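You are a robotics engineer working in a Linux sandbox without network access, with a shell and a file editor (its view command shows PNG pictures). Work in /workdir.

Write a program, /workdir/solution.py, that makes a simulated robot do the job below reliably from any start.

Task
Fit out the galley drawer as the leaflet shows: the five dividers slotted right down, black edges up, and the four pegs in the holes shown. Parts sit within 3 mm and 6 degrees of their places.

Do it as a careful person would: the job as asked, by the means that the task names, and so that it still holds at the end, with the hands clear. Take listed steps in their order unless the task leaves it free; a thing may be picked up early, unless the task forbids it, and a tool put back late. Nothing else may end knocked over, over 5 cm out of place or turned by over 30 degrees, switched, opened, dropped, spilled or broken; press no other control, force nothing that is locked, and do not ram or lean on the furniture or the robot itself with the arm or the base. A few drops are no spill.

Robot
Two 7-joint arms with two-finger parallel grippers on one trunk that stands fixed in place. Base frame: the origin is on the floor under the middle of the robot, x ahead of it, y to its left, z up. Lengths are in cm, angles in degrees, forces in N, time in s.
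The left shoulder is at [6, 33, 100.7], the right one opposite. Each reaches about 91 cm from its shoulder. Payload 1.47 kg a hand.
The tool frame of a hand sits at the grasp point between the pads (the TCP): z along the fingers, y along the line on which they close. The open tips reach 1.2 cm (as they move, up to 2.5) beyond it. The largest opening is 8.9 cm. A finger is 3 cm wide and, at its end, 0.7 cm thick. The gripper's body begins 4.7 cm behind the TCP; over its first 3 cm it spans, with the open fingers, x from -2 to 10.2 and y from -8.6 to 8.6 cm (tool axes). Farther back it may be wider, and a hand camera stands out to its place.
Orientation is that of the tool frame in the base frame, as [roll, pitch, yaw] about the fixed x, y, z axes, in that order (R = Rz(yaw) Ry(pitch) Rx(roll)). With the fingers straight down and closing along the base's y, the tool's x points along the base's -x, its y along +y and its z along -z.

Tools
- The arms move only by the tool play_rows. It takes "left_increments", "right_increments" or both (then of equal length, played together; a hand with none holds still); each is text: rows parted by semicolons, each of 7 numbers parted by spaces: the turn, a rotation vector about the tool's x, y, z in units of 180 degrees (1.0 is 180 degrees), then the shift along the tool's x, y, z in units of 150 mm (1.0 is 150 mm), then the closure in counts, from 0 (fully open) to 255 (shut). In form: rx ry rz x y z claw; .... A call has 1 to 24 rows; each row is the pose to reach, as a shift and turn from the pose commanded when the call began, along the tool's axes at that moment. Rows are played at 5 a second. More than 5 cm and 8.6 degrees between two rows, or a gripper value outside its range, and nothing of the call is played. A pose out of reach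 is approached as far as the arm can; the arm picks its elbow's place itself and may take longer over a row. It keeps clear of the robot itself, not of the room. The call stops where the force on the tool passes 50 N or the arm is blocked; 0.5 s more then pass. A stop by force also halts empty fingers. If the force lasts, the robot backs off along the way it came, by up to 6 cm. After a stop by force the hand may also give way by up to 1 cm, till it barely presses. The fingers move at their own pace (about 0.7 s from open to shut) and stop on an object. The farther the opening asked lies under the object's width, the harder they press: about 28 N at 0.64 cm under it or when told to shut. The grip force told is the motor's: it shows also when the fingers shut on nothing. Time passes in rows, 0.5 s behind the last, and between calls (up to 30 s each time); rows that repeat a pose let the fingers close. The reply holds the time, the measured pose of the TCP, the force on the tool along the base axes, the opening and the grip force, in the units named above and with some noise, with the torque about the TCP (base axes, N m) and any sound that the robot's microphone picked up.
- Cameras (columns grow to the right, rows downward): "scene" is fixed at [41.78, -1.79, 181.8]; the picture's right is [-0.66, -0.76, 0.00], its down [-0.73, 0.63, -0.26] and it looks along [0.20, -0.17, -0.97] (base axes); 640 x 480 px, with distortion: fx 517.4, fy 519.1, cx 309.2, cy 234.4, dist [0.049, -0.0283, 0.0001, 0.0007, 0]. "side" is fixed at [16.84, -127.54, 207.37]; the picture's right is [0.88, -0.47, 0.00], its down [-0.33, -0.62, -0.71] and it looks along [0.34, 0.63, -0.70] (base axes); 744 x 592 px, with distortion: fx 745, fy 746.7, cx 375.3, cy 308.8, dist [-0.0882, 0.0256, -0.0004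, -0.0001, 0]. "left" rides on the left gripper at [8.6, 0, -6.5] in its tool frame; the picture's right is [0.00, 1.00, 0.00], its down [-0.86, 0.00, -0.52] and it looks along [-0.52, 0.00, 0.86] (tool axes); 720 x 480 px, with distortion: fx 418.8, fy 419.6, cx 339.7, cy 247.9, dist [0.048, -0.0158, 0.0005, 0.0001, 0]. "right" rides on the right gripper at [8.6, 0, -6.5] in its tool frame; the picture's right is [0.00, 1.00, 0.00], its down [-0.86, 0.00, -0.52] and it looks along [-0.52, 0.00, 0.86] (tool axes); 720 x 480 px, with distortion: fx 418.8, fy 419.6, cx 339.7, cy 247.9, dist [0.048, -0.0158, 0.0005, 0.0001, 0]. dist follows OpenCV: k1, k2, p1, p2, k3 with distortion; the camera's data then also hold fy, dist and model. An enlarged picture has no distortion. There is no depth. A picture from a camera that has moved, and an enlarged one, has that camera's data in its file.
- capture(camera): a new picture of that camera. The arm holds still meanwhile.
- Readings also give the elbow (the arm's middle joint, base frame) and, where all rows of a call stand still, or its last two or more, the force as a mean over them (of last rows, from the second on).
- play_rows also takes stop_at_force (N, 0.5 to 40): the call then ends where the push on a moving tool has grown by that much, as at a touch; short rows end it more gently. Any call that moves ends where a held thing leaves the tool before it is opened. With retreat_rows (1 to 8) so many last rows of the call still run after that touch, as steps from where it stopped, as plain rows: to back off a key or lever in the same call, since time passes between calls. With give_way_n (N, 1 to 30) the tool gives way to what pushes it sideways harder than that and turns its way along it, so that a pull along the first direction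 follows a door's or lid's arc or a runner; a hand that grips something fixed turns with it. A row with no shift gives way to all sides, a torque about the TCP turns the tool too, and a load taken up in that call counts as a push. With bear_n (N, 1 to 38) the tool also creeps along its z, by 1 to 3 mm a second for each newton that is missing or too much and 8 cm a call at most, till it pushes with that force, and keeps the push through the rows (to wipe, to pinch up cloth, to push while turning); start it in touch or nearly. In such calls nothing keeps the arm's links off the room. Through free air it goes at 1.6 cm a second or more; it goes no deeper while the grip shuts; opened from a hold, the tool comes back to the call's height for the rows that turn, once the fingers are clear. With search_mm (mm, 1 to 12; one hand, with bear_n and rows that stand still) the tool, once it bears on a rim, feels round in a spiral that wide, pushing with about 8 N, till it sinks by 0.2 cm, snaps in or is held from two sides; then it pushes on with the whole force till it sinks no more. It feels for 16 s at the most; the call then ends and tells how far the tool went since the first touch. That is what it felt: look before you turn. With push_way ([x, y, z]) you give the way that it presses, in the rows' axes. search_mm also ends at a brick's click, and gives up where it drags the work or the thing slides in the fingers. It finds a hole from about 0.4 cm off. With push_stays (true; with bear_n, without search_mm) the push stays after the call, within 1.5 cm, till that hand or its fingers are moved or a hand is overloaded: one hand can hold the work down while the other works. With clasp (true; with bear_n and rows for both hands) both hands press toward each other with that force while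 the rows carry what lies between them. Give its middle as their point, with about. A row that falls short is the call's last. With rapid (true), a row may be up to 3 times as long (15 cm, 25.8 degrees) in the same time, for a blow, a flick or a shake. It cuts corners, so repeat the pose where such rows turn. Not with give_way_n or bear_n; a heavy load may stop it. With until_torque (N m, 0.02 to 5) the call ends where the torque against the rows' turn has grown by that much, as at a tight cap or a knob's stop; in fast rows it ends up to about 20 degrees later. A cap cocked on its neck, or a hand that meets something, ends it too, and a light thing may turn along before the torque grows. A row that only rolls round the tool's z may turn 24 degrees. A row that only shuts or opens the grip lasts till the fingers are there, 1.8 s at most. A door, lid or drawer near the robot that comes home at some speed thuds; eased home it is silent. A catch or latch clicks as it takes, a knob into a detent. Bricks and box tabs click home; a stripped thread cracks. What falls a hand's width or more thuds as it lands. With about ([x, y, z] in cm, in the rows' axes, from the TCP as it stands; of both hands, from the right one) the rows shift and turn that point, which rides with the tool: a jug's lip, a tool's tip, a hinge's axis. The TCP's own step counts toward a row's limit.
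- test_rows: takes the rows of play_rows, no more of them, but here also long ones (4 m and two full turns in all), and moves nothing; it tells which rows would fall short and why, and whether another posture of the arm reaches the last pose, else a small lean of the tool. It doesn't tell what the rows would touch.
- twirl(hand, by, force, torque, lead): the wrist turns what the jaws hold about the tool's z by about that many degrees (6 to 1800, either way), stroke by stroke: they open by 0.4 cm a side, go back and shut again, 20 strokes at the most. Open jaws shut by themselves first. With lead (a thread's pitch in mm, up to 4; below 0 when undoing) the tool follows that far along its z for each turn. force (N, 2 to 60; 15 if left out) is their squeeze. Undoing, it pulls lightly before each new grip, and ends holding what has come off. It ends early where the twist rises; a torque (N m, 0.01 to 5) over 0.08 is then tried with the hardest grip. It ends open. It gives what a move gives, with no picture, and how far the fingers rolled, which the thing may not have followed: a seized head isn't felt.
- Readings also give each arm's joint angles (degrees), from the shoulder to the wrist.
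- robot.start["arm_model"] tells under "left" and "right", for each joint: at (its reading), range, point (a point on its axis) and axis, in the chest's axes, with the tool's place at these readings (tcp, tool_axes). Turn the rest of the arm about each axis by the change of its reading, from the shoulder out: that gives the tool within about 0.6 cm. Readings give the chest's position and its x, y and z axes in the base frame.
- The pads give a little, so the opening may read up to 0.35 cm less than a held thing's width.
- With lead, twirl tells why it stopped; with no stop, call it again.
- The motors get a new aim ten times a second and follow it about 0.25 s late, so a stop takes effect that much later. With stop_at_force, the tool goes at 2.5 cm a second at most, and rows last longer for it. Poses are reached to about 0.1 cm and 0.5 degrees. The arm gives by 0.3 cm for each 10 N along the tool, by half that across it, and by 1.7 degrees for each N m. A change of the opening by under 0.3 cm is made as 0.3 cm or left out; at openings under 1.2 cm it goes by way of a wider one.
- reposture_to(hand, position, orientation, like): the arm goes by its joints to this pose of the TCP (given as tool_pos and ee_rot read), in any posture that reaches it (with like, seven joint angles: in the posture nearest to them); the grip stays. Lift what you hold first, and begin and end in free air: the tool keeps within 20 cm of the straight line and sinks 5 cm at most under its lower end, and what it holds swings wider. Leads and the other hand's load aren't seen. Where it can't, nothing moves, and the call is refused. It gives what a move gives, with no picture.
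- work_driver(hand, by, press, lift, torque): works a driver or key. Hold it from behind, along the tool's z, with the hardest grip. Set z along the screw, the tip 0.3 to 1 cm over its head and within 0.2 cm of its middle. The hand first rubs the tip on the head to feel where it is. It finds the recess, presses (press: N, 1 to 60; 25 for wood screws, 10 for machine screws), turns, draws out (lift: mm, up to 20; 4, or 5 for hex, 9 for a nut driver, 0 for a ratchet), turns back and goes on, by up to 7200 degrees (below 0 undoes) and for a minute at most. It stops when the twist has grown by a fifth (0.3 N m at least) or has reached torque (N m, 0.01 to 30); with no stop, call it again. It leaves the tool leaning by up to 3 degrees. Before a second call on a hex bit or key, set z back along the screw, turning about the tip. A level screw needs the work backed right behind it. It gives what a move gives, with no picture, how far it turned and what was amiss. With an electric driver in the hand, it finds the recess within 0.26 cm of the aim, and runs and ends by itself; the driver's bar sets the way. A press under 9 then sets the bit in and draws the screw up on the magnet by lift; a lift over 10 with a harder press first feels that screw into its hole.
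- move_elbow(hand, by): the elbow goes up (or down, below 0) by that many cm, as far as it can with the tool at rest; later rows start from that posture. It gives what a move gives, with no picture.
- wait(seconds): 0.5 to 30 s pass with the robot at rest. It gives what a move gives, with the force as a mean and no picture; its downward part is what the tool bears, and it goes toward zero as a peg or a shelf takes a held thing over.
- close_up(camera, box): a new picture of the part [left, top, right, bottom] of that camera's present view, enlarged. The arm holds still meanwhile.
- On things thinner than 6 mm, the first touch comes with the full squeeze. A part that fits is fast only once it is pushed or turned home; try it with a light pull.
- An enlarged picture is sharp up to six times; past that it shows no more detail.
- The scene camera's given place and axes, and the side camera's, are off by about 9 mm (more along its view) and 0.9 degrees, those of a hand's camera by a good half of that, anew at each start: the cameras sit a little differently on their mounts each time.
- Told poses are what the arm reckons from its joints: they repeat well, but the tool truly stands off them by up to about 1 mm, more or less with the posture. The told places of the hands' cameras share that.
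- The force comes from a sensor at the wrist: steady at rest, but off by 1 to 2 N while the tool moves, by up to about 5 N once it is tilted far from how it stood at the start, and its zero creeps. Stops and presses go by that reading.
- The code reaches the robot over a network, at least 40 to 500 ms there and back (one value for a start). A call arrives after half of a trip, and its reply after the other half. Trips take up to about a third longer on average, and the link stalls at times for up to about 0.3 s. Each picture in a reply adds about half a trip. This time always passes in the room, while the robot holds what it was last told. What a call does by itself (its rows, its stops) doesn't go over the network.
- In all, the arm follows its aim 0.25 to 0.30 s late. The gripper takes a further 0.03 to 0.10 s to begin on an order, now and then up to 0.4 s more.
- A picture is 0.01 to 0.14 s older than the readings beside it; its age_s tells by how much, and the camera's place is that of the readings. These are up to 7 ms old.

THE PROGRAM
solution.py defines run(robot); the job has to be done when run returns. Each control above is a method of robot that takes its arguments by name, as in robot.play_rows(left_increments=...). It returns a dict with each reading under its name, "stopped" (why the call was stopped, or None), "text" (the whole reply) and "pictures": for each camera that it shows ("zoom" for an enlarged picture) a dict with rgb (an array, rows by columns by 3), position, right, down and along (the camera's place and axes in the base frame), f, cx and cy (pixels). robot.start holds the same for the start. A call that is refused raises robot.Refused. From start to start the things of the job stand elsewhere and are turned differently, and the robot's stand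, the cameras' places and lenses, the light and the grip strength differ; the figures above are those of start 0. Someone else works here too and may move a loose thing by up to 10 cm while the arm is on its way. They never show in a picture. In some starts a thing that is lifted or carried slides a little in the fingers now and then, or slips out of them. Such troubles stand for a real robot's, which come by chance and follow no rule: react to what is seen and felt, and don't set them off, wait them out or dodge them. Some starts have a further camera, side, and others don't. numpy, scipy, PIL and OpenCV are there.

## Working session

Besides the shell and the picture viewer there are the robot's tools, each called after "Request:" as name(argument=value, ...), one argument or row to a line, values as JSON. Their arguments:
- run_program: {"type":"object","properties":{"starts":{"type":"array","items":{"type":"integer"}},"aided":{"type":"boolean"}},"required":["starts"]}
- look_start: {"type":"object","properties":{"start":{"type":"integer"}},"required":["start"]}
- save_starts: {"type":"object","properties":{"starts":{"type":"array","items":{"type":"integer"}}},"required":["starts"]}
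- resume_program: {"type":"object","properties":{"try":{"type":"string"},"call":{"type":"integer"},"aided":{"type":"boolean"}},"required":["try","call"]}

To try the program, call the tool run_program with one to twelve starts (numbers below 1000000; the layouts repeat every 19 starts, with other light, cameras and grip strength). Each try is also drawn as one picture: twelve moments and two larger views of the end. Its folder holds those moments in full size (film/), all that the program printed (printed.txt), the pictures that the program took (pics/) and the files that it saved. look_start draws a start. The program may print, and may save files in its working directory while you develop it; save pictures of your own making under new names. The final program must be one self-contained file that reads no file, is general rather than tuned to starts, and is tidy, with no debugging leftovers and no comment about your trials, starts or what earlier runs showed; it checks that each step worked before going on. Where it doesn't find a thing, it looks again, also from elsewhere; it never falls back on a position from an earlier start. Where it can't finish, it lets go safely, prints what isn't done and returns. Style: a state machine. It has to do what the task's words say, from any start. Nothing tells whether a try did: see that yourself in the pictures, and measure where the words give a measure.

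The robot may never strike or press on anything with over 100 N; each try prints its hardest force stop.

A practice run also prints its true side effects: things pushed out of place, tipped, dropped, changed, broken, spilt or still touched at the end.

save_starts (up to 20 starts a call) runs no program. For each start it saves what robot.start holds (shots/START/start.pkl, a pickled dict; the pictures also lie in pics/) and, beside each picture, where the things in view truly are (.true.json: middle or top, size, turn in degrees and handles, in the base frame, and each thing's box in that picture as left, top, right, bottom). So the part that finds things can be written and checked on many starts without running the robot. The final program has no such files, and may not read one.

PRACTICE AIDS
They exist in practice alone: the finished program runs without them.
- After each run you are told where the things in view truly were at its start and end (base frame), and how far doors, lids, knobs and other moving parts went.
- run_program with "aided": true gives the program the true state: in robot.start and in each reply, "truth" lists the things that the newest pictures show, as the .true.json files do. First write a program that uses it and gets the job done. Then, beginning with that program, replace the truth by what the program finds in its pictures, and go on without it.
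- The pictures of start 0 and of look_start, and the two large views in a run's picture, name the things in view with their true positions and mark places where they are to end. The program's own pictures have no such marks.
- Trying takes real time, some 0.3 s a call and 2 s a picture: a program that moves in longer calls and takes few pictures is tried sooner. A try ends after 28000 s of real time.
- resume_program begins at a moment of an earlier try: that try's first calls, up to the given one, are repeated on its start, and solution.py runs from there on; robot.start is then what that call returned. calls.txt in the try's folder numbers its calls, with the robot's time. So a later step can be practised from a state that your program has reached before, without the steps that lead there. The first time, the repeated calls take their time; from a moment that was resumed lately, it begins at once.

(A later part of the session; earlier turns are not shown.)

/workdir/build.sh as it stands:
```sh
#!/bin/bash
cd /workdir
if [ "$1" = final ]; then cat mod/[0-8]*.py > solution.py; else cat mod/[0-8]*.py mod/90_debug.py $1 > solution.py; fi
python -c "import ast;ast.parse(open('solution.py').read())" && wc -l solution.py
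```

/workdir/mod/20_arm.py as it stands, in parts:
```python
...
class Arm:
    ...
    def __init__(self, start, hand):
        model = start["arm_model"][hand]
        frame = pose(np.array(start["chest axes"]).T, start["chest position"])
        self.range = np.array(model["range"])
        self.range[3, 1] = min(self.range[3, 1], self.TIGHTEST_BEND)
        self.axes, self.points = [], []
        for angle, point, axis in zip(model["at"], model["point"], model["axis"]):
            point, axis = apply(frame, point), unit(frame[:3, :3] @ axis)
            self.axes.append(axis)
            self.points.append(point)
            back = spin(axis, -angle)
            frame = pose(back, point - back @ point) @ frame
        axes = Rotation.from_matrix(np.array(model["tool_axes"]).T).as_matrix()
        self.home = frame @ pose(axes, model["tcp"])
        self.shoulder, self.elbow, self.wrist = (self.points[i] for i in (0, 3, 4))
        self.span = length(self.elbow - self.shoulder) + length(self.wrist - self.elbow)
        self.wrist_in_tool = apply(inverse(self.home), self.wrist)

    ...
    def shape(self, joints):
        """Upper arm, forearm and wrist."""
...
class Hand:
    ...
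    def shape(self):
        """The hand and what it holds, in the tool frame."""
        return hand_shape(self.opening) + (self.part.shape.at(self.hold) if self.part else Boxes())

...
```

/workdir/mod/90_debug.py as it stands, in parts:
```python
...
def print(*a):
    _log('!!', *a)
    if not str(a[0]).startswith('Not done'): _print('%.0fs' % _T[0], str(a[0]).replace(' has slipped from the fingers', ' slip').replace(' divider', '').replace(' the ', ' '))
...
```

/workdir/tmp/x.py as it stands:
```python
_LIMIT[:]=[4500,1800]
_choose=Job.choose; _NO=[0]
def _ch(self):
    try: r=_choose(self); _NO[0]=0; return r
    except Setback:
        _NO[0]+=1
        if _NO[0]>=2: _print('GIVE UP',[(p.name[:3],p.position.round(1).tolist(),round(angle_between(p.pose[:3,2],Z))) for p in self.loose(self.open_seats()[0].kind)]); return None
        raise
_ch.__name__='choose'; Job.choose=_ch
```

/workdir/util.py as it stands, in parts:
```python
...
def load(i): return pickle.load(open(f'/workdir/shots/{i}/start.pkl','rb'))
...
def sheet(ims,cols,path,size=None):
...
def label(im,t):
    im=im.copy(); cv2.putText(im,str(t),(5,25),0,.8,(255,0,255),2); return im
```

Request:
run_program(
  starts=[104,105,106,107,108,109,110,112,113,114,115,116],
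)

```text
start 104: the program ran to its end; ended at 703 s after 467 calls; force stops 0; side effects: none; picture: runs/027_start104/film.png
truly, at the start (base frame, cm): galley drawer middle [67.8, -2.7, 77.9], turned -91.0 degrees; cross divider middle [70.3, 33.3, 76.9], turned 16.0 degrees; cross divider middle [71.7, 28.5, 76.9], turned 16.0 degrees; cross divider middle [73.0, 23.7, 76.9], turned 16.0 degrees; comb divider middle [69.8, -29.5, 76.9], turned -9.0 degrees; comb divider middle [69.0, -34.5, 76.9], turned -9.0 degrees; bowl peg middle [77.3, -50.9, 77.5], turned 48.0 degrees; bowl peg middle [65.1, -40.2, 78.3], turned -99.0 degrees; bowl peg middle [69.5, -47.9, 75.0], turned 171.0 degrees; bowl peg middle [85.1, -29.7, 77.5], turned 46.0 degrees; parts board middle [68.9, -35.0, 74.9], turned -99.0 degrees; parts board middle [71.7, 28.5, 74.9], turned -74.0 degrees
truly, at the end (base frame, cm): galley drawer middle [67.8, -2.7, 77.9], turned -91.0 degrees; cross divider middle [68.7, -12.7, 78.1], turned -1.0 degrees; cross divider middle [68.8, -6.7, 78.1], turned -1.0 degrees; cross divider middle [68.9, -0.7, 78.1], turned 0.0 degrees; comb divider middle [65.2, -9.0, 78.1], turned -91.0 degrees; comb divider middle [72.4, -9.1, 78.1], turned -91.0 degrees; bowl peg middle [72.9, 3.8, 78.1], turned 122.0 degrees; bowl peg middle [73.0, 10.8, 78.1], turned -25.0 degrees; bowl peg middle [64.9, 3.9, 78.1], turned 131.0 degrees; bowl peg middle [65.0, 10.9, 78.1], turned 135.0 degrees; parts board middle [68.9, -35.0, 74.9], turned -99.0 degrees

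start 105: the program ran to its end; ended at 767 s after 515 calls; force stops 0; side effects: none; picture: runs/027_start105/film.png
truly, at the start (base frame, cm): galley drawer middle [73.6, -5.3, 77.9], turned -7.0 degrees; cross divider middle [68.0, 27.8, 76.9], turned -1.0 degrees; cross divider middle [68.0, 22.8, 76.9], turned -1.0 degrees; cross divider middle [67.9, 17.8, 76.9], turned -1.0 degrees; comb divider middle [73.6, -27.6, 76.9], turned -7.0 degrees; comb divider middle [73.0, -32.6, 76.9], turned -7.0 degrees; bowl peg middle [61.6, -47.4, 77.5], turned 81.0 degrees; bowl peg middle [68.9, -53.5, 77.5], turned -21.0 degrees; bowl peg middle [74.9, -50.3, 77.5], turned 21.0 degrees; bowl peg middle [92.1, -43.4, 77.5], turned -148.0 degrees; parts board middle [72.9, -33.1, 74.9], turned -97.0 degrees
truly, at the end (base frame, cm): galley drawer middle [72.1, -5.5, 77.9], turned -7.0 degrees; cross divider middle [70.3, -4.2, 78.1], turned -97.0 degrees; cross divider middle [76.2, -4.9, 78.1], turned -97.0 degrees; cross divider middle [82.2, -5.6, 78.1], turned 83.0 degrees; comb divider middle [78.1, -8.7, 78.1], turned -7.0 degrees; comb divider middle [79.0, -1.6, 78.1], turned -7.0 degrees; bowl peg middle [59.3, 1.1, 78.1], turned 90.0 degrees; bowl peg middle [66.3, 0.3, 78.1], turned -13.0 degrees; bowl peg middle [58.4, -6.9, 78.1], turned 29.0 degrees; bowl peg middle [65.3, -7.7, 78.1], turned -154.0 degrees

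start 106: the program ran to its end; ended at 1688 s after 802 calls; force stops 0; side effects: none; picture: runs/027_start106/film.png
truly, at the start (base frame, cm): galley drawer middle [73.2, -5.2, 77.9], turned -87.0 degrees; cross divider middle [70.4, 32.5, 76.9], turned 2.0 degrees; cross divider middle [70.6, 27.5, 76.9], turned 2.0 degrees; cross divider middle [70.8, 22.5, 76.9], turned 2.0 degrees; comb divider middle [72.0, -28.0, 76.9], turned 0.0 degrees; comb divider middle [72.0, -33.0, 76.9], turned 0.0 degrees; bowl peg middle [55.4, -34.5, 77.5], turned 95.0 degrees; bowl peg middle [71.1, -44.8, 77.5], turned -168.0 degrees; bowl peg middle [76.2, -48.3, 77.5], turned -99.0 degrees; bowl peg middle [89.4, -34.6, 77.5], turned 107.0 degrees; parts board middle [72.0, -33.5, 74.9], turned -90.0 degrees
truly, at the end (base frame, cm): galley drawer middle [65.4, -5.0, 77.9], turned -86.0 degrees; cross divider middle [67.2, -14.9, 78.1], turned 4.0 degrees; cross divider middle [66.8, -8.9, 78.1], turned 4.0 degrees; cross divider middle [66.3, -3.0, 78.1], turned 4.0 degrees; comb divider middle [70.4, -25.7, 76.1], turned -1.0 degrees; comb divider middle [70.5, -11.1, 78.1], turned -86.0 degrees; bowl peg middle [55.4, -34.5, 77.5], turned 95.0 degrees; bowl peg middle [71.1, -44.8, 77.5], turned -168.0 degrees; bowl peg middle [76.2, -48.3, 77.5], turned -99.0 degrees; bowl peg middle [89.4, -34.6, 77.5], turned 107.0 degrees
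pick: the cross divider has slipped from the fingers
carry: the comb divider has slipped from the fingers
choose: no comb divider can be brought to its place
choose: no comb divider can be brought to its place
choose: no comb divider can be brought to its place
choose: no comb divider can be brought to its place
Not done: comb divider at (6.38, -3.6) in the drawer
Not done: peg at (-13.5, 4) in the drawer
Not done: peg at (-6.5, 4) in the drawer
Not done: peg at (-13.5, -4) in the drawer
Not done: peg at (-6.5, -4) in the drawer
Not done: putting the drawer back

start 107: the program ran to its end; ended at 792 s after 490 calls; force stops 0; side effects: none; picture: runs/027_start107/film.png
truly, at the start (base frame, cm): galley drawer middle [73.5, 10.6, 77.9], turned -95.0 degrees; cross divider middle [75.8, 48.2, 76.9], turned -14.0 degrees; cross divider middle [74.6, 43.3, 76.9], turned -14.0 degrees; cross divider middle [73.3, 38.5, 76.9], turned -14.0 degrees; comb divider middle [72.0, -13.0, 76.9], turned 0.0 degrees; comb divider middle [72.0, -18.0, 76.9], turned 0.0 degrees; bowl peg middle [60.2, -37.2, 77.5], turned 104.0 degrees; bowl peg middle [55.4, -22.6, 77.5], turned -126.0 degrees; bowl peg middle [71.1, -37.2, 77.5], turned -95.0 degrees; bowl peg middle [88.2, -29.4, 77.5], turned -141.0 degrees; parts board middle [74.6, 43.3, 74.9], turned -104.0 degrees; parts board middle [72.0, -18.5, 74.9], turned -90.0 degrees
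truly, at the end (base frame, cm): galley drawer middle [72.1, 11.0, 77.9], turned -95.0 degrees; cross divider middle [73.3, 12.9, 78.1], turned -5.0 degrees; cross divider middle [72.8, 6.9, 78.1], turned -5.0 degrees; cross divider middle [72.3, 0.9, 78.1], turned -5.0 degrees; comb divider middle [76.3, 4.2, 78.1], turned -95.0 degrees; comb divider middle [69.0, 4.8, 78.1], turned -95.0 degrees; bowl peg middle [77.7, 17.0, 78.1], turned 159.0 degrees; bowl peg middle [78.2, 24.0, 78.1], turned -176.0 degrees; bowl peg middle [70.2, 24.7, 78.1], turned -10.0 degrees; bowl peg middle [69.7, 17.7, 78.1], turned -56.0 degrees

start 108: the program ran to its end; ended at 874 s after 478 calls; force stops 0; side effects: none; picture: runs/027_start108/film.png
truly, at the start (base frame, cm): galley drawer middle [70.9, 1.0, 77.9], turned -81.0 degrees; cross divider middle [72.4, 39.7, 76.9], turned -20.0 degrees; cross divider middle [70.7, 35.0, 76.9], turned -20.0 degrees; cross divider middle [69.0, 30.3, 76.9], turned -20.0 degrees; comb divider middle [72.0, -23.0, 76.9], turned 0.0 degrees; comb divider middle [72.0, -28.0, 76.9], turned 0.0 degrees; bowl peg middle [60.3, -41.3, 77.5], turned -133.0 degrees; bowl peg middle [58.0, -36.2, 77.5], turned 133.0 degrees; bowl peg middle [68.9, -38.3, 77.5], turned -10.0 degrees; bowl peg middle [88.0, -39.7, 77.5], turned 148.0 degrees; parts board middle [72.0, -28.5, 74.9], turned -90.0 degrees
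truly, at the end (base frame, cm): galley drawer middle [69.5, 0.8, 77.9], turned -82.0 degrees; cross divider middle [70.2, 3.0, 78.1], turned 8.0 degrees; cross divider middle [71.1, -3.0, 78.1], turned 8.0 degrees; cross divider middle [71.9, -8.9, 78.1], turned 8.0 degrees; comb divider middle [67.8, -5.9, 78.1], turned -82.0 degrees; comb divider middle [75.0, -4.8, 78.1], turned -82.0 degrees; bowl peg middle [73.6, 7.9, 78.1], turned -51.0 degrees; bowl peg middle [72.6, 14.9, 78.1], turned -114.0 degrees; bowl peg middle [64.7, 13.8, 78.1], turned 88.0 degrees; bowl peg middle [65.7, 6.8, 78.1], turned -129.0 degrees; parts board middle [70.7, 35.0, 74.9], turned -110.0 degrees

start 109: the program ran to its end; ended at 1014 s after 630 calls; force stops 0; side effects: none; picture: runs/027_start109/film.png
truly, at the start (base frame, cm): galley drawer middle [72.1, 1.2, 77.9], turned -90.0 degrees; cross divider middle [68.7, 36.3, 76.9], turned 0.0 degrees; cross divider middle [68.8, 31.3, 76.9], turned 0.0 degrees; cross divider middle [68.8, 26.3, 76.9], turned 0.0 degrees; comb divider middle [72.8, -21.9, 76.9], turned -2.0 degrees; comb divider middle [72.6, -26.9, 76.9], turned -2.0 degrees; bowl peg middle [53.7, -27.1, 77.5], turned -145.0 degrees; bowl peg middle [57.0, -40.9, 77.5], turned -91.0 degrees; bowl peg middle [74.2, -46.7, 77.5], turned 14.0 degrees; bowl peg middle [91.5, -37.3, 77.5], turned -1.0 degrees; parts board middle [68.8, 31.3, 74.9], turned -90.0 degrees
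truly, at the end (base frame, cm): galley drawer middle [70.7, 0.8, 77.9], turned -90.0 degrees; cross divider middle [71.8, 2.9, 78.1], turned 0.0 degrees; cross divider middle [71.8, -9.1, 78.1], turned 0.0 degrees; cross divider middle [71.8, -3.1, 78.1], turned 0.0 degrees; comb divider middle [68.2, -5.5, 78.1], turned -90.0 degrees; comb divider middle [75.4, -5.5, 78.1], turned -90.0 degrees; bowl peg middle [75.7, 14.4, 78.1], turned -55.0 degrees; bowl peg middle [75.7, 7.4, 78.1], turned -3.0 degrees; bowl peg middle [67.7, 14.3, 78.1], turned 121.0 degrees; bowl peg middle [67.7, 7.3, 78.1], turned 86.0 degrees; parts board middle [68.8, 31.3, 74.9], turned -90.0 degrees
pick: the cross divider has slipped from the fingers
pick: the comb divider has slipped from the fingers

start 110: the program ran to its end; ended at 843 s after 529 calls; force stops 0; side effects: none; picture: runs/027_start110/film.png
truly, at the start (base frame, cm): galley drawer middle [70.1, 1.6, 77.9], turned -91.0 degrees; cross divider middle [73.4, 37.4, 76.9], turned -8.0 degrees; cross divider middle [72.7, 32.4, 76.9], turned -8.0 degrees; cross divider middle [72.0, 27.5, 76.9], turned -8.0 degrees; comb divider middle [66.0, -22.3, 76.9], turned 3.0 degrees; comb divider middle [66.3, -27.3, 76.9], turned 3.0 degrees; bowl peg middle [66.2, -42.4, 77.5], turned 142.0 degrees; bowl peg middle [78.9, -39.9, 77.5], turned 150.0 degrees; bowl peg middle [69.6, -33.5, 78.3], turned -87.0 degrees; bowl peg middle [83.1, -23.3, 77.5], turned -13.0 degrees; parts board middle [66.3, -27.8, 74.9], turned -87.0 degrees
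truly, at the end (base frame, cm): galley drawer middle [68.6, 1.8, 77.9], turned -91.0 degrees; cross divider middle [69.8, 3.8, 78.1], turned -1.0 degrees; cross divider middle [69.7, -2.2, 78.1], turned -1.0 degrees; cross divider middle [69.6, -8.2, 78.1], turned -1.0 degrees; comb divider middle [66.1, -4.6, 78.1], turned -91.0 degrees; comb divider middle [73.3, -4.6, 78.1], turned -91.0 degrees; bowl peg middle [73.9, 15.3, 78.1], turned -114.0 degrees; bowl peg middle [65.9, 15.4, 78.1], turned -123.0 degrees; bowl peg middle [73.8, 8.2, 78.1], turned -12.0 degrees; bowl peg middle [65.8, 8.4, 78.1], turned 77.0 degrees; parts board middle [66.3, -28.4, 74.9], turned -87.0 degrees
pick: the cross divider has slipped from the fingers

start 112: the program ran to its end; ended at 1041 s after 595 calls; force stops 0; side effects: none; picture: runs/027_start112/film.png
truly, at the start (base frame, cm): galley drawer middle [68.9, 6.7, 77.9], turned -90.0 degrees; cross divider middle [69.3, 44.7, 76.9], turned -11.0 degrees; cross divider middle [68.4, 39.8, 76.9], turned -11.0 degrees; cross divider middle [67.4, 34.9, 76.9], turned -11.0 degrees; comb divider middle [76.9, -16.6, 76.9], turned -5.0 degrees; comb divider middle [76.4, -21.6, 76.9], turned -5.0 degrees; bowl peg middle [70.2, -36.5, 77.5], turned -97.0 degrees; bowl peg middle [56.9, -30.8, 77.5], turned -23.0 degrees; bowl peg middle [75.2, -30.7, 78.2], turned 53.0 degrees; bowl peg middle [79.5, -36.0, 77.5], turned -23.0 degrees
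truly, at the end (base frame, cm): galley drawer middle [67.4, 6.5, 77.9], turned -91.0 degrees; cross divider middle [68.5, 8.4, 78.1], turned -1.0 degrees; cross divider middle [68.4, 2.4, 78.1], turned -1.0 degrees; cross divider middle [68.3, -3.6, 78.1], turned -1.0 degrees; comb divider middle [64.8, 0.1, 78.1], turned -91.0 degrees; comb divider middle [72.0, 0.0, 78.1], turned -91.0 degrees; bowl peg middle [72.5, 12.9, 78.1], turned -26.0 degrees; bowl peg middle [72.6, 19.9, 78.1], turned 66.0 degrees; bowl peg middle [64.5, 13.0, 78.1], turned 175.0 degrees; bowl peg middle [64.7, 20.0, 78.1], turned 54.0 degrees; parts board middle [68.4, 39.8, 74.9], turned -101.0 degrees
pick: the peg is not where it was
pick: the peg has slipped from the fingers

start 113: the program ran to its end; ended at 762 s after 486 calls; force stops 0; side effects: none; picture: runs/027_start113/film.png
truly, at the start (base frame, cm): galley drawer middle [70.8, -5.0, 77.9], turned -89.0 degrees; cross divider middle [78.5, 30.9, 76.9], turned -12.0 degrees; cross divider middle [77.4, 26.0, 76.9], turned -12.0 degrees; cross divider middle [76.4, 21.1, 76.9], turned -12.0 degrees; comb divider middle [71.3, -27.9, 76.9], turned 1.0 degrees; comb divider middle [71.4, -32.9, 76.9], turned 1.0 degrees; bowl peg middle [56.9, -46.4, 77.5], turned -86.0 degrees; bowl peg middle [60.3, -51.8, 77.5], turned -12.0 degrees; bowl peg middle [64.9, -50.6, 77.5], turned -141.0 degrees; bowl peg middle [87.1, -47.3, 77.5], turned 11.0 degrees; parts board middle [71.4, -33.4, 74.9], turned -89.0 degrees
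truly, at the end (base frame, cm): galley drawer middle [69.3, -5.2, 77.9], turned -90.0 degrees; cross divider middle [70.4, -3.1, 78.1], turned 0.0 degrees; cross divider middle [70.4, -15.1, 78.1], turned 0.0 degrees; cross divider middle [70.4, -9.1, 78.1], turned 0.0 degrees; comb divider middle [66.8, -11.5, 78.1], turned -90.0 degrees; comb divider middle [74.0, -11.5, 78.1], turned -90.0 degrees; bowl peg middle [74.2, 8.4, 78.1], turned 19.0 degrees; bowl peg middle [74.3, 1.3, 78.1], turned 63.0 degrees; bowl peg middle [66.3, 8.3, 78.1], turned -35.0 degrees; bowl peg middle [66.3, 1.3, 78.1], turned 116.0 degrees

start 114: the program ran to its end; ended at 762 s after 444 calls; force stops 0; side effects: none; picture: runs/027_start114/film.png
truly, at the start (base frame, cm): galley drawer middle [70.3, -9.8, 77.9], turned -91.0 degrees; cross divider middle [74.7, 25.1, 76.9], turned 0.0 degrees; cross divider middle [74.6, 20.1, 76.9], turned 0.0 degrees; cross divider middle [74.6, 15.1, 76.9], turned 0.0 degrees; comb divider middle [72.0, -33.0, 76.9], turned 0.0 degrees; comb divider middle [72.0, -38.0, 76.9], turned 0.0 degrees; bowl peg middle [62.9, -52.7, 77.5], turned 5.0 degrees; bowl peg middle [73.6, -49.2, 77.5], turned -3.0 degrees; bowl peg middle [74.9, -54.4, 77.5], turned 72.0 degrees; bowl peg middle [89.7, -42.7, 77.5], turned 134.0 degrees; parts board middle [74.6, 20.1, 74.9], turned -90.0 degrees; parts board middle [72.0, -38.5, 74.9], turned -90.0 degrees
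truly, at the end (base frame, cm): galley drawer middle [70.3, -9.8, 77.9], turned -91.0 degrees; cross divider middle [71.5, -7.8, 78.1], turned -1.0 degrees; cross divider middle [71.3, -13.8, 78.1], turned -1.0 degrees; cross divider middle [71.1, -19.8, 78.1], turned -2.0 degrees; comb divider middle [74.9, -16.3, 78.1], turned -92.0 degrees; comb divider middle [67.6, -16.1, 78.1], turned -92.0 degrees; bowl peg middle [75.7, 3.6, 78.1], turned 107.0 degrees; bowl peg middle [75.5, -3.4, 78.1], turned 86.0 degrees; bowl peg middle [67.7, 3.8, 78.1], turned 175.0 degrees; bowl peg middle [67.6, -3.2, 78.1], turned -137.0 degrees

start 115: the program ran to its end; ended at 1177 s after 722 calls; force stops 0; side effects: none; picture: runs/027_start115/film.png
truly, at the start (base frame, cm): galley drawer middle [71.5, 12.1, 77.9], turned -90.0 degrees; cross divider middle [73.5, 47.4, 76.9], turned -12.0 degrees; cross divider middle [72.5, 42.5, 76.9], turned -12.0 degrees; cross divider middle [71.4, 37.7, 76.9], turned -12.0 degrees; comb divider middle [72.0, -13.0, 76.9], turned 0.0 degrees; comb divider middle [72.0, -18.0, 76.9], turned 0.0 degrees; bowl peg middle [56.3, -18.9, 77.5], turned -137.0 degrees; bowl peg middle [70.1, -33.2, 77.5], turned -102.0 degrees; bowl peg middle [66.0, -31.8, 77.5], turned -90.0 degrees; bowl peg middle [88.8, -24.5, 77.5], turned 8.0 degrees; parts board middle [72.0, -18.5, 74.9], turned -90.0 degrees
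truly, at the end (base frame, cm): galley drawer middle [70.1, 11.7, 77.9], turned -89.0 degrees; cross divider middle [71.2, 7.7, 78.1], turned 1.0 degrees; cross divider middle [71.2, 13.7, 78.1], turned 1.0 degrees; cross divider middle [71.3, 1.8, 78.1], turned 1.0 degrees; comb divider middle [74.9, 5.4, 78.1], turned -89.0 degrees; comb divider middle [67.7, 5.3, 78.1], turned -89.0 degrees; bowl peg middle [75.0, 25.3, 78.1], turned 179.0 degrees; bowl peg middle [67.0, 25.3, 78.1], turned -10.0 degrees; bowl peg middle [75.1, 18.3, 78.1], turned -29.0 degrees; bowl peg middle [67.1, 18.3, 78.1], turned 99.0 degrees
carry: the cross divider has slipped from the fingers

start 116: the program ran to its end; ended at 858 s after 495 calls; force stops 0; side effects: none; picture: runs/027_start116/film.png
truly, at the start (base frame, cm): galley drawer middle [72.3, 9.8, 77.9], turned -87.0 degrees; cross divider middle [66.6, 47.6, 76.9], turned 5.0 degrees; cross divider middle [67.1, 42.6, 76.9], turned 5.0 degrees; cross divider middle [67.5, 37.7, 76.9], turned 5.0 degrees; comb divider middle [72.0, -13.0, 76.9], turned 0.0 degrees; comb divider middle [72.0, -18.0, 76.9], turned 0.0 degrees; bowl peg middle [60.6, -30.1, 77.5], turned -108.0 degrees; bowl peg middle [72.1, -33.0, 77.5], turned -38.0 degrees; bowl peg middle [75.0, -24.3, 78.3], turned -90.0 degrees; bowl peg middle [88.3, -25.1, 75.0], turned -92.0 degrees; parts board middle [72.0, -18.5, 74.9], turned -90.0 degrees
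truly, at the end (base frame, cm): galley drawer middle [71.0, 9.8, 77.9], turned -87.0 degrees; cross divider middle [72.3, 5.8, 78.1], turned 3.0 degrees; cross divider middle [72.5, -0.1, 78.1], turned 3.0 degrees; cross divider middle [72.0, 11.8, 78.1], turned 3.0 degrees; comb divider middle [76.0, 3.6, 78.1], turned -87.0 degrees; comb divider middle [68.7, 3.3, 78.1], turned -87.0 degrees; bowl peg middle [75.4, 23.6, 78.1], turned -150.0 degrees; bowl peg middle [75.7, 16.5, 78.1], turned 25.0 degrees; bowl peg middle [67.4, 23.2, 78.1], turned 2.0 degrees; bowl peg middle [67.7, 16.1, 78.1], turned -62.0 degrees; parts board middle [67.1, 42.6, 74.9], turned -85.0 degrees
```

```bash
cd /workdir; cp solution.py tmp/final_027.py; ls runs/027_start106/film | tail -5; ls runs/027_start106/pics | wc -l; ls runs/027_start106/pics | tail -12; cat util.py | head -20
```

```text
07_922s.png
08_1122s.png
09_1341s.png
10_1565s.png
11_1688s.png
466
840_right.json
840_right.png
843_scene.json
843_scene.png
844_side.json
844_side.png
847_left.json
847_left.png
852_right.json
852_right.png
855_right.json
855_right.png
import pickle, json, cv2, numpy as np, glob
def load(i): return pickle.load(open(f'/workdir/shots/{i}/start.pkl','rb'))
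def truth(i):
    out={}
    for f in glob.glob(f'/workdir/shots/{i}/pics/*.true.json'):
        for t in json.load(open(f))['things']:
            out[(t['name'],tuple(t['centre']))]=t
    return list(out.values())
def sheet(ims,cols,path,size=None):
    if size: ims=[cv2.resize(i,size,interpolation=cv2.INTER_AREA if i.shape[1]>size[0] else cv2.INTER_CUBIC) for i in ims]
    h=max(i.shape[0] for i in ims); w=max(i.shape[1] for i in ims)
    rows=(len(ims)+cols-1)//cols
    S=np.zeros((rows*h,cols*w,3),np.uint8)
    for k,i in enumerate(ims):
        if i.ndim==2: i=np.dstack([i]*3)
        S[k//cols*h:k//cols*h+i.shape[0],k%cols*w:k%cols*w+i.shape[1]]=i
    cv2.imwrite(path,S[:,:,::-1])
def runpics(d):
    out=[]
    for f in sorted(glob.glob(d+'/pics/*.png')):
```

View /workdir/runs/027_start106/film.png

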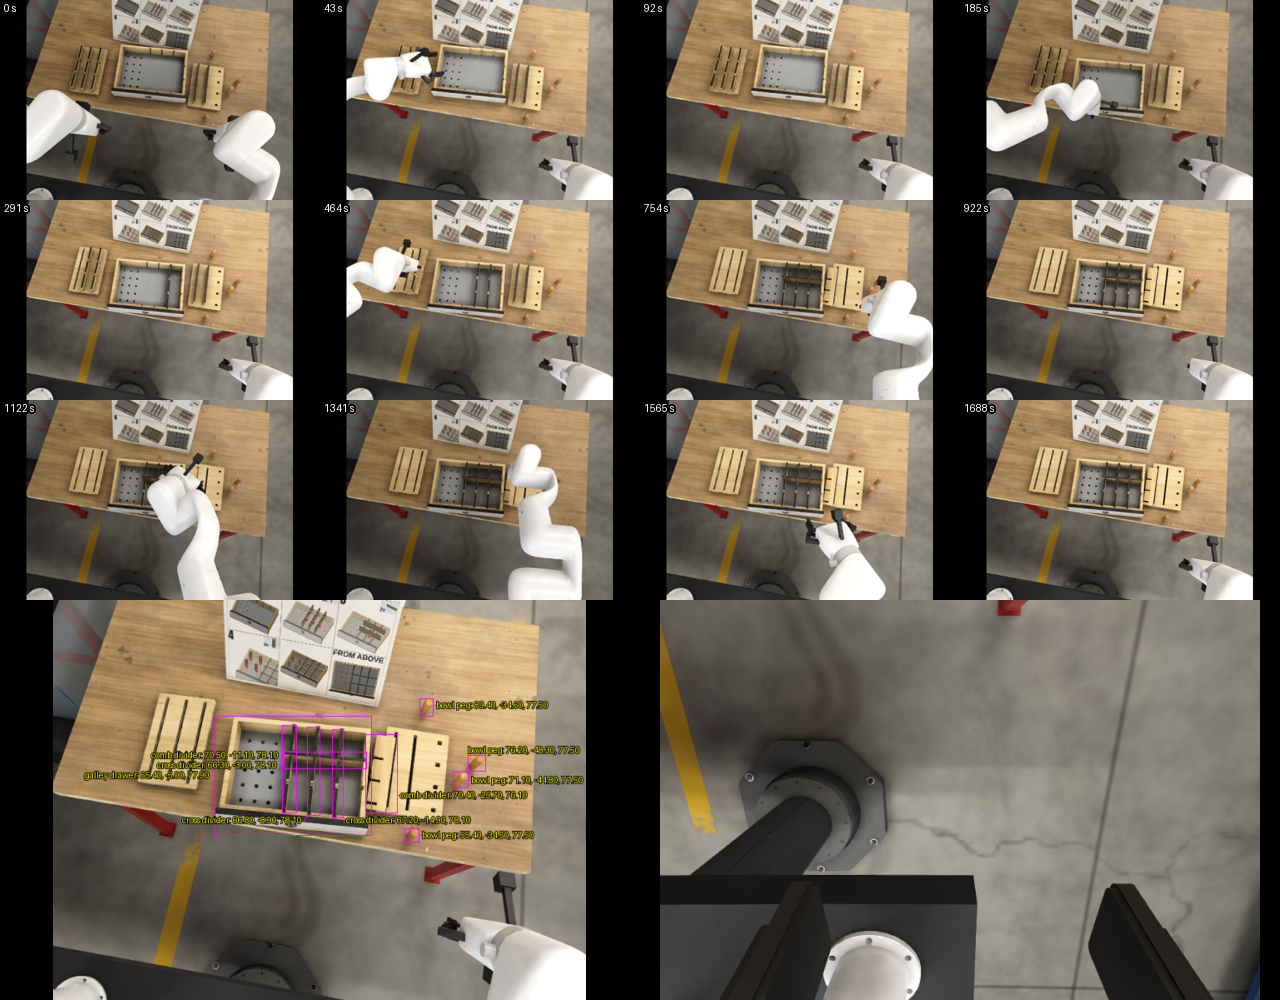

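```bash
cd /workdir; ./build.sh tmp/x.py; sed -n 1,102p dev.py | cut -c1-240
```

```text
2737 solution.py
import sys,glob,time
sys.path.insert(0,'/workdir')
from util import *
for _f in sorted(glob.glob('/workdir/mod/[0-8]*.py')): exec(compile(open(_f).read(),_f,'exec'))
np.set_printoptions(precision=2,suppress=True,linewidth=160)
def pin(p,P):
    d=np.asarray(P)-p['position']; z=np.maximum(d@np.array(p['along']),.5)
    return np.stack([p['f']*(d@np.array(p['right']))/z+p['cx'],p['f']*(d@np.array(p['down']))/z+p['cy']],-1)
def drawboxes(im,p,B,col=(0,255,0)):
    for c in B.corners():
        u=np.clip(pin(p,c),-5000,5000).round().astype(int)
        for i in range(8):
            for b in(1,2,4):
                if not i&b: cv2.line(im,tuple(map(int,u[i])),tuple(map(int,u[i|b])),col,1,cv2.LINE_AA)
    return im
def yaw_of(T): return np.degrees(np.arctan2(T[1,0],T[0,0]))
def drawedges(v,rgb,things,sc=1,scenery=None):
    im=cv2.resize(rgb,None,fx=sc,fy=sc,interpolation=cv2.INTER_CUBIC)
    for t in things:
        if not hasattr(t,'edges'): continue
        P=apply(t.pose,np.array([e[0] for e in t.edges(apply(inverse(t.pose),v.frame[:3,3]))]))
        sc_=sum((o.boxes() for o in things if o is not t or t.hides_own_edges),Boxes())
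        for u in v.project(P[v.shows(P,sc_)]): cv2.circle(im,(int(round((u[0]+.5)*sc-.5)),int(round((u[1]+.5)*sc-.5))),2,(0,255,255),-1)
    return im
def robot_shape(s):
    B=Boxes()
    for h in HANDS:
        a=Arm(s,h); q=s[h+'_joint angles']; B=B+a.shape(q)+hand_shape(s[h+'_grip_width']).at(a.tool(q))
    return B
def true_drawer(t):
    R=spin(Z,t['yaw']); return pose(R,np.r_[t['centre'][:2],74]+1.05*R[:,1])
Seat_=namedtuple('Seat_','kind frame')
def true_world(i):
    s=load(i); tr=truth(i); w=World(); w.drawer=Drawer(true_drawer([t for t in tr if t['name']=='galley drawer'][0]))
    for t in tr:
        if t['name']=='cross divider': w.parts.append(Cross(pose(spin(Z,t['yaw']),t['centre'])))
        if t['name']=='comb divider': w.parts.append(Comb(pose(spin(Z,t['yaw']),t['centre'])))
        if t['name']=='bowl peg':
            R=spin(Z,t['yaw']+90)@spin(Y,90) if t['tilt']>45 else np.eye(3)
            w.parts.append(Peg(pose(R,t['centre'])))
    for kind,off,hl,hw in((Cross,0,12.5,7.5),(Comb,-3,11.5,8)):
        g=[p for p in w.parts if type(p) is kind]; R=g[0].pose[:3,:3]; c=np.mean([p.position for p in g],0); c[2]=74
        w.boards.append(Board(pose(R,c),kind))
    v=View(Camera('scene'),s['pictures']['scene'],robot_shape(s)); d=search(Drawer,[v],74); l=search(Leaflet,[v],74,[d],12,[1.5]) or Scan([v],74,d.boxes()).candidates(Leaflet,Leaflet.stances,1)[0]
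    fit([v],{d:d.freedom(),l:l.freedom()}); l.pose=w.drawer.pose@inverse(d.pose)@l.pose; w.leaflet=l
    return s,w

# ---- replay of logged runs
class Replay:
    def __init__(s,run,start='*'):
        s.dir=glob.glob('/workdir/runs/%03d_start%s'%(run,start))[0]; s.P,s.F=pickle.load(open(s.dir+'/fits.pkl','rb')); s.cams={}
    def rgb(s,k): return cv2.imdecode(s.P[k]['png'],1)[...,::-1].copy()
    def view(s,k):
        p=s.P[k]; c=s.cams.setdefault(p['cam'],Camera(p['cam'])); v=View(c,dict(p,rgb=s.rgb(k)),Boxes(*p['shape'])); v.index=k; return v
    def load(s,n,after=False):
        f=s.F[n]; views=[]
        for k,off,spread,slip in f['views']:
            v=s.view(k); v.camera.offset=off; v.camera.spread=spread; v.slip=slip*after; views.append(v)
        fr={globals()[t](a if after else b):free for t,b,a,free in f['things']}; others=[]
        for t,p,frames,halves in f['others']:
            o=mkboard(p,frames,halves) if t=='Board' else globals()[t](p,FLAT_PLAY if t=='Shade' else None); others.append(o)
        return views,fr,others,f['reach']
    def draw(s,views,things,others,path,cols=2,size=(720,480),crop=None):
        ims=[]
        for v in views:
            im=drawedges(v,s.rgb(v.index),list(things)+list(others),2)
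            if crop is not None:
                u=v.project(crop)*2; lo=np.clip(u.min(0)-40,0,v.size*2-50).astype(int); hi=np.clip(u.max(0)+40,lo+50,v.size*2).astype(int); im=im[lo[1]:hi[1],lo[0]:hi[0]]
            k=min(size[0]/im.shape[1],size[1]/im.shape[0]); im=cv2.resize(im,None,fx=k,fy=k,interpolation=cv2.INTER_AREA if k<1 else cv2.INTER_CUBIC)
            ims.append(label(im,'%d %s'%(v.index,v.camera.name)))
        sheet(ims,cols,path)
    def recal(s):
        views,fr,others,reach=s.load(0,True); d=list(fr)[0]
        for c in s.cams.values(): c.spread=np.diag(c.tolerance**2)
        fit(views,{d:d.freedom((2,2,.25,.05,.05,5))},reach=.3,calibrate=True); return d

class Data(Replay):
    def __init__(s,run,start):
        Replay.__init__(s,run,start); s.D=pickle.load(open(s.dir+'/data.pkl','rb'))
    def case(s,n):
        d=s.D[n]; views=[s.view(k) for k in d['views']]
        for v in views: v.camera.offset,v.camera.spread=d['cams'][v.camera.name]
        things=[]
        for t,p,frames,halves,seated in d['things']:
            o=mkboard(p,frames,halves) if t=='Board' else globals()[t](p); o.seated=seated; things.append(o)
        return views,things,d
    def crop(s,v,c,cm=16,px=300):
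        u=v.project(np.array([c]))[0].astype(int); r=int(v.focal[0]*cm/length(v.frame[:3,3]-c))
        im=cv2.copyMakeBorder(s.rgb(v.index),2000,2000,2000,2000,0)[2000+u[1]-r:2000+u[1]+r,2000+u[0]-r:2000+u[0]+r]
        return cv2.resize(im,(px,px),interpolation=cv2.INTER_AREA)

def mkboard(p,frames,halves):
    kind=Cross if halves[0][0]>12 else Comb
    return Board(p@pose(position=(0,3,0)) if kind is Comb and len(halves)==1 else p,kind)

def mk(t,p,frames,halves,play=None):
    return mkboard(p,frames,halves) if t=='Board' else globals()[t](p,play)
def missing_case(R,n):
    f=R.F[n]; views=[]
    for k,off,spread,slip in f['views']:
        v=R.view(k); v.camera.offset=off; v.camera.spread=spread; views.append(v)
    return views,f['table'],[mk(*x) for x in f['known']],[mk(*x) for x in f['hints']],[mk(*x) for x in f['found']]
```

Request:
run_program(
  starts=[106],
)

```text
start 106: the program ran to its end; ended at 1047 s after 547 calls; force stops 0; side effects: none; picture: runs/028_start106/film.png
truly, at the start (base frame, cm): galley drawer middle [73.2, -5.2, 77.9], turned -87.0 degrees; cross divider middle [70.4, 32.5, 76.9], turned 2.0 degrees; cross divider middle [70.6, 27.5, 76.9], turned 2.0 degrees; cross divider middle [70.8, 22.5, 76.9], turned 2.0 degrees; comb divider middle [72.0, -28.0, 76.9], turned 0.0 degrees; comb divider middle [72.0, -33.0, 76.9], turned 0.0 degrees; bowl peg middle [55.4, -34.5, 77.5], turned 95.0 degrees; bowl peg middle [71.1, -44.8, 77.5], turned -168.0 degrees; bowl peg middle [76.2, -48.3, 77.5], turned -99.0 degrees; bowl peg middle [89.4, -34.6, 77.5], turned 107.0 degrees; parts board middle [72.0, -33.5, 74.9], turned -90.0 degrees
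truly, at the end (base frame, cm): galley drawer middle [71.5, -5.4, 77.9], turned -87.0 degrees; cross divider middle [73.0, -15.4, 78.1], turned 3.0 degrees; cross divider middle [72.7, -9.4, 78.1], turned 3.0 degrees; cross divider middle [72.4, -3.4, 78.1], turned 3.0 degrees; comb divider middle [69.3, -12.0, 78.1], turned -87.0 degrees; comb divider middle [76.5, -11.6, 78.1], turned -87.0 degrees; bowl peg middle [75.8, 8.3, 78.1], turned -171.0 degrees; bowl peg middle [76.2, 1.3, 78.1], turned -103.0 degrees; bowl peg middle [67.8, 7.9, 78.1], turned 13.0 degrees; bowl peg middle [68.2, 0.9, 78.1], turned -160.0 degrees
649s pick: peg slip
END t=1045 cpu=127 setbacks=1 open=0
```

```bash
cd /workdir; d=runs/027_start106; ls $d; ls $d/pics/*.png | sed 's/.*\///; s/.png//; s/_/:/; s/scene/S/; s/side/D/; s/left/L/; s/right/R/; s/zoom/z/' | tr '\n' ' ' | cut -c1-2200; echo; cat $d/pics/855_right.json; sed -n '/^def runpics/,$p' util.py
```

```text
calls.txt
film
film.png
pics
printed.txt
solution.py
000:L 000:R 000:S 000:D 009:S 010:z 011:z 016:L 021:L 026:L 034:L 039:L 047:R 052:R 057:R 062:R 066:R 069:z 070:z 072:z 074:S 075:D 078:L 084:R 088:R 097:L 098:z 099:z 111:z 112:z 117:L 118:z 119:z 132:L 133:R 134:z 135:z 143:L 144:R 145:z 146:z 156:L 157:z 158:z 167:S 168:D 172:L 177:R 181:R 184:z 185:z 188:L 194:L 198:L 207:R 211:R 215:R 219:z 220:z 225:L 226:z 227:z 239:L 240:R 241:z 242:z 250:L 251:R 252:z 253:z 262:L 263:z 264:z 276:L 277:R 278:z 279:z 286:L 287:R 288:z 289:z 299:R 300:z 301:z 312:S 313:D 317:L 323:R 326:R 329:z 330:z 335:L 339:L 343:L 349:R 356:R 365:R 368:z 369:z 375:R 376:z 377:z 389:R 390:L 391:z 392:z 400:R 401:L 402:z 403:z 413:R 414:z 415:z 423:S 424:D 427:L 433:R 436:R 439:z 440:z 444:L 448:L 453:L 459:R 465:R 471:R 474:z 475:z 481:R 482:z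 483:z 490:S 491:D 494:L 500:R 503:R 506:z 507:z 511:L 515:L 519:L 526:R 532:R 538:R 541:z 542:z 548:R 549:z 550:z 558:S 559:D 562:L 568:R 571:R 574:z 575:z 579:L 583:L 587:L 594:R 600:R 604:R 609:z 610:z 616:R 617:z 618:z 626:S 627:D 630:L 636:R 639:R 642:z 643:z 647:L 651:L 655:L 661:R 668:R 672:R 677:z 678:z 683:R 684:z 685:z 693:S 694:D 697:L 703:R 706:R 709:z 710:z 714:L 718:L 722:L 728:R 734:R 739:R 744:z 745:z 750:R 751:z 752:z 760:S 761:D 764:L 770:R 773:R 776:z 777:z 781:L 785:L 789:L 795:R 801:R 805:R 811:z 812:z 813:S 814:D 817:L 822:R 825:R 828:S 829:D 832:L 837:R 840:R 843:S 844:D 847:L 852:R 855:R 

{"position": [60.51, -36.89, 113.62], "right": [-0.5011, -0.8654, 0.0036], "down": [-0.8147, 0.4704, -0.3391], "along": [0.2918, -0.1728, -0.9407], "f": 418.8, "cx": 339.7, "cy": 247.9, "fy": 419.6, "dist": [0.048, -0.0158, 0.0005, 0.0001, 0], "model": "radial", "age_s": 0.029}def runpics(d):
    out=[]
    for f in sorted(glob.glob(d+'/pics/*.png')):
        p=json.load(open(f[:-4]+'.json')); p['rgb']=cv2.imread(f)[:,:,::-1].copy(); p['name']=f.split('/')[-1][:-4]; p['cam']=p['name'].split('_')[1]
        out.append(p)
    return out
def label(im,t):
    im=im.copy(); cv2.putText(im,str(t),(5,25),0,.8,(255,0,255),2); return im
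```

```bash
cd /workdir; python - <<'E'
from util import *
d='runs/027_start106/pics/'
ims=[]
for n in ['413_right','414_zoom','481_right','482_zoom','548_right','549_zoom','616_right','683_right','750_right','751_zoom','752_zoom','855_right']:
    im=cv2.imread(d+n+'.png')[...,::-1]; k=min(420/im.shape[1],300/im.shape[0]); ims.append(label(cv2.resize(im,None,fx=k,fy=k,interpolation=cv2.INTER_AREA),n))
sheet(ims,3,'tmp/s.png')
E
grep -n "" runs/027_start106/calls.txt | sed -n '395,400p'; grep -c . runs/027_start106/calls.txt
```

```text
395:395 811.8 s wait
396:396 812.2 s capture
397:397 815.0 s reposture_to
398:398 817.5 s reposture_to
399:399 818.8 s wait
400:400 819.2 s capture
799
```

View /workdir/tmp/s.png

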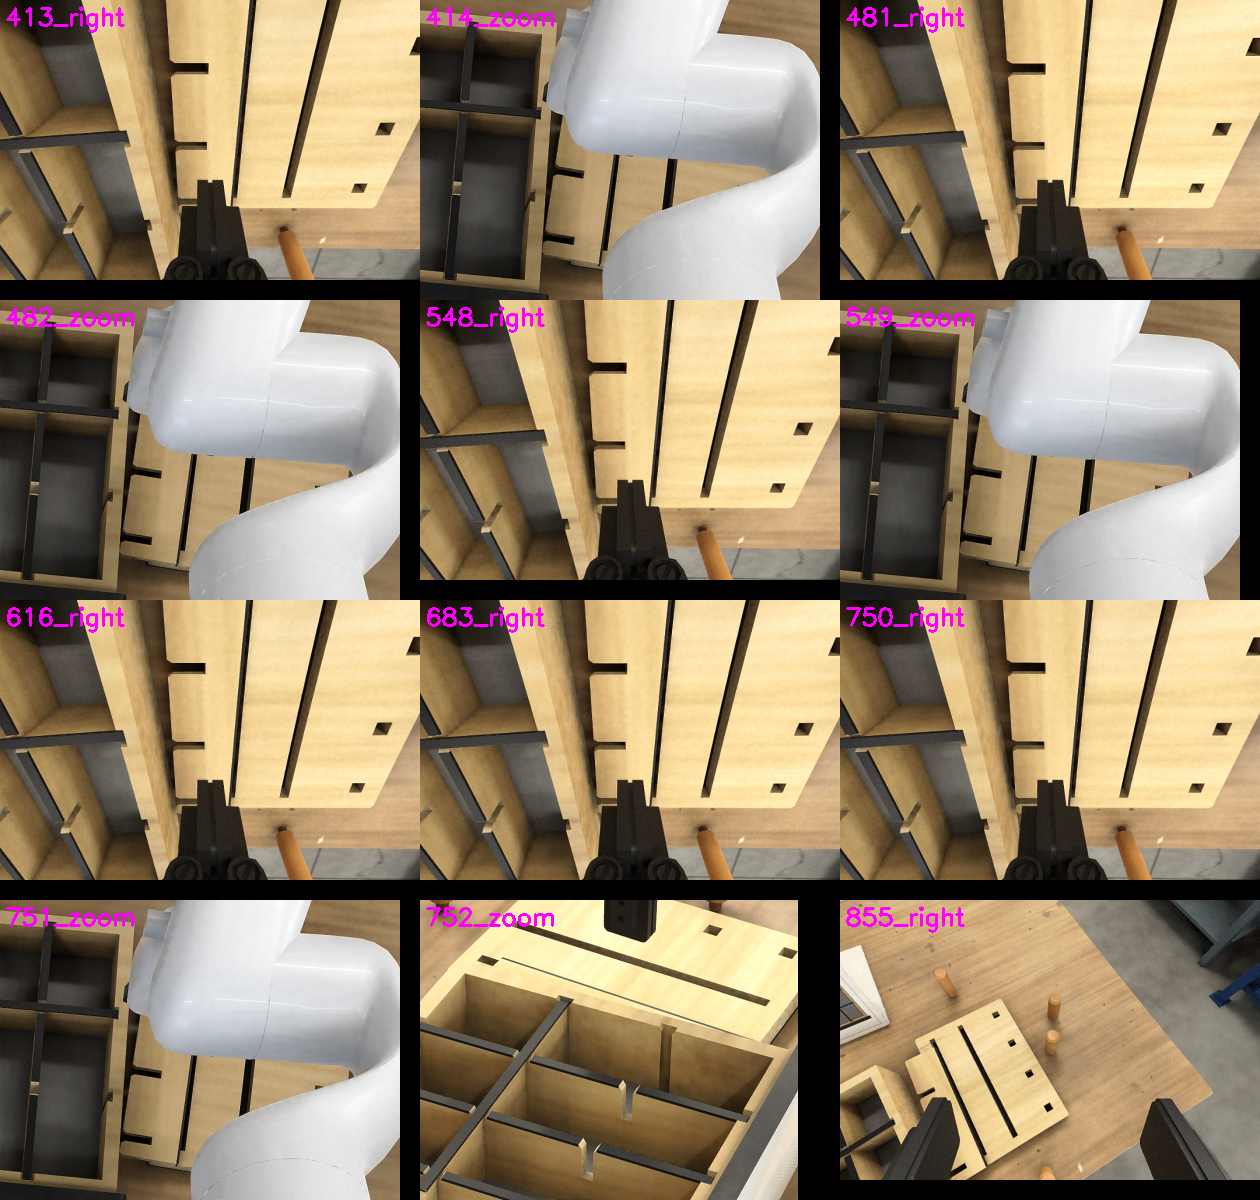

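```bash
cd /workdir; head -c 700 runs/025_start88/printed.txt; echo; awk '{printf "%s:%s ", $1, substr($4,1,3)} NR==400{exit}' runs/027_start106/calls.txt | cut -d' ' -f270-400; python - <<'E'
from util import *
s=load(11); print([k for k in s], len(repr(s['arm_model'])))
E
```

```text
['arm_model', 'chest axes', 'chest position', "left joints allow a turn about the tool's z of", 'left_ee_rot', 'left_elbow', 'left_ft_force', 'left_grip_force', 'left_grip_width', 'left_joint angles', 'left_tool_pos', 'left_wrist_torque', 'pictures', 'right_ee_rot', 'right_elbow', 'right_ft_force', 'right_grip_force', 'right_grip_width', 'right_joint angles', 'right_tool_pos', 'right_wrist_torque', 'stopped', 'stopped in row 9 (left hand)', 'text', 'time_s', 'truth'] []
start [70.04, 8.7, 82.42] [0.0, -2.9, 0.4] [-0.27, -0.02, 0.07] 0.63 stopped in row 9 (left hand): the force on the tool changed by as much as was asked; the commanded pose now lies on the row's line, as far along as the tool
270:rep 271:rep 272:cap 273:cap 274:pla 275:rep 276:wai 277:cap 278:rep 279:pla 280:rep 281:rep 282:wai 283:cap 284:rep 285:wai 286:cap 287:rep 288:rep 289:clo 290:clo 291:rep 292:rep 293:wai 294:cap 295:rep 296:rep 297:wai 298:cap 299:rep 300:rep 301:wai 302:cap 303:rep 304:rep 305:rep 306:rep 307:wai 308:cap 309:rep 310:rep 311:rep 312:rep 313:wai 314:cap 315:rep 316:rep 317:rep 318:pla 319:wai 320:cap 321:rep 322:rep 323:clo 324:clo 325:pla 326:rep 327:rep 328:wai 329:cap 330:clo 331:clo 332:pla 333:pla 334:pla 335:pla 336:rep 337:rep 338:rep 339:rep 340:rep 341:wai 342:wai 343:cap 344:cap 345:clo 346:clo 347:pla 348:pla 349:pla 350:pla 351:pla 352:wai 353:cap 354:cap 355:clo 356:clo 357:rep 358:rep 359:rep 360:rep 361:pla 362:rep 363:rep 364:wai 365:cap 366:clo 367:clo 368:pla 369:pla 370:pla 371:pla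 372:pla 373:rep 374:rep 375:cap 376:cap 377:rep 378:wai 379:cap 380:rep 381:pla 382:rep 383:rep 384:wai 385:cap 386:rep 387:wai 388:cap 389:rep 390:rep 391:clo 392:clo 393:rep 394:rep 395:wai 396:cap 397:rep 398:rep 399:wai 400:cap
['stopped', 'text', 'time_s', 'left_tool_pos', 'left_ee_rot', 'left_ft_force', 'left_wrist_torque', 'left_grip_width', 'left_grip_force', 'left_joint angles', 'left_elbow', 'right_tool_pos', 'right_ee_rot', 'right_ft_force', 'right_wrist_torque', 'right_grip_width', 'right_grip_force', 'right_joint angles', 'right_elbow', 'chest position', 'chest axes', 'pictures', 'arm_model'] 1438
```

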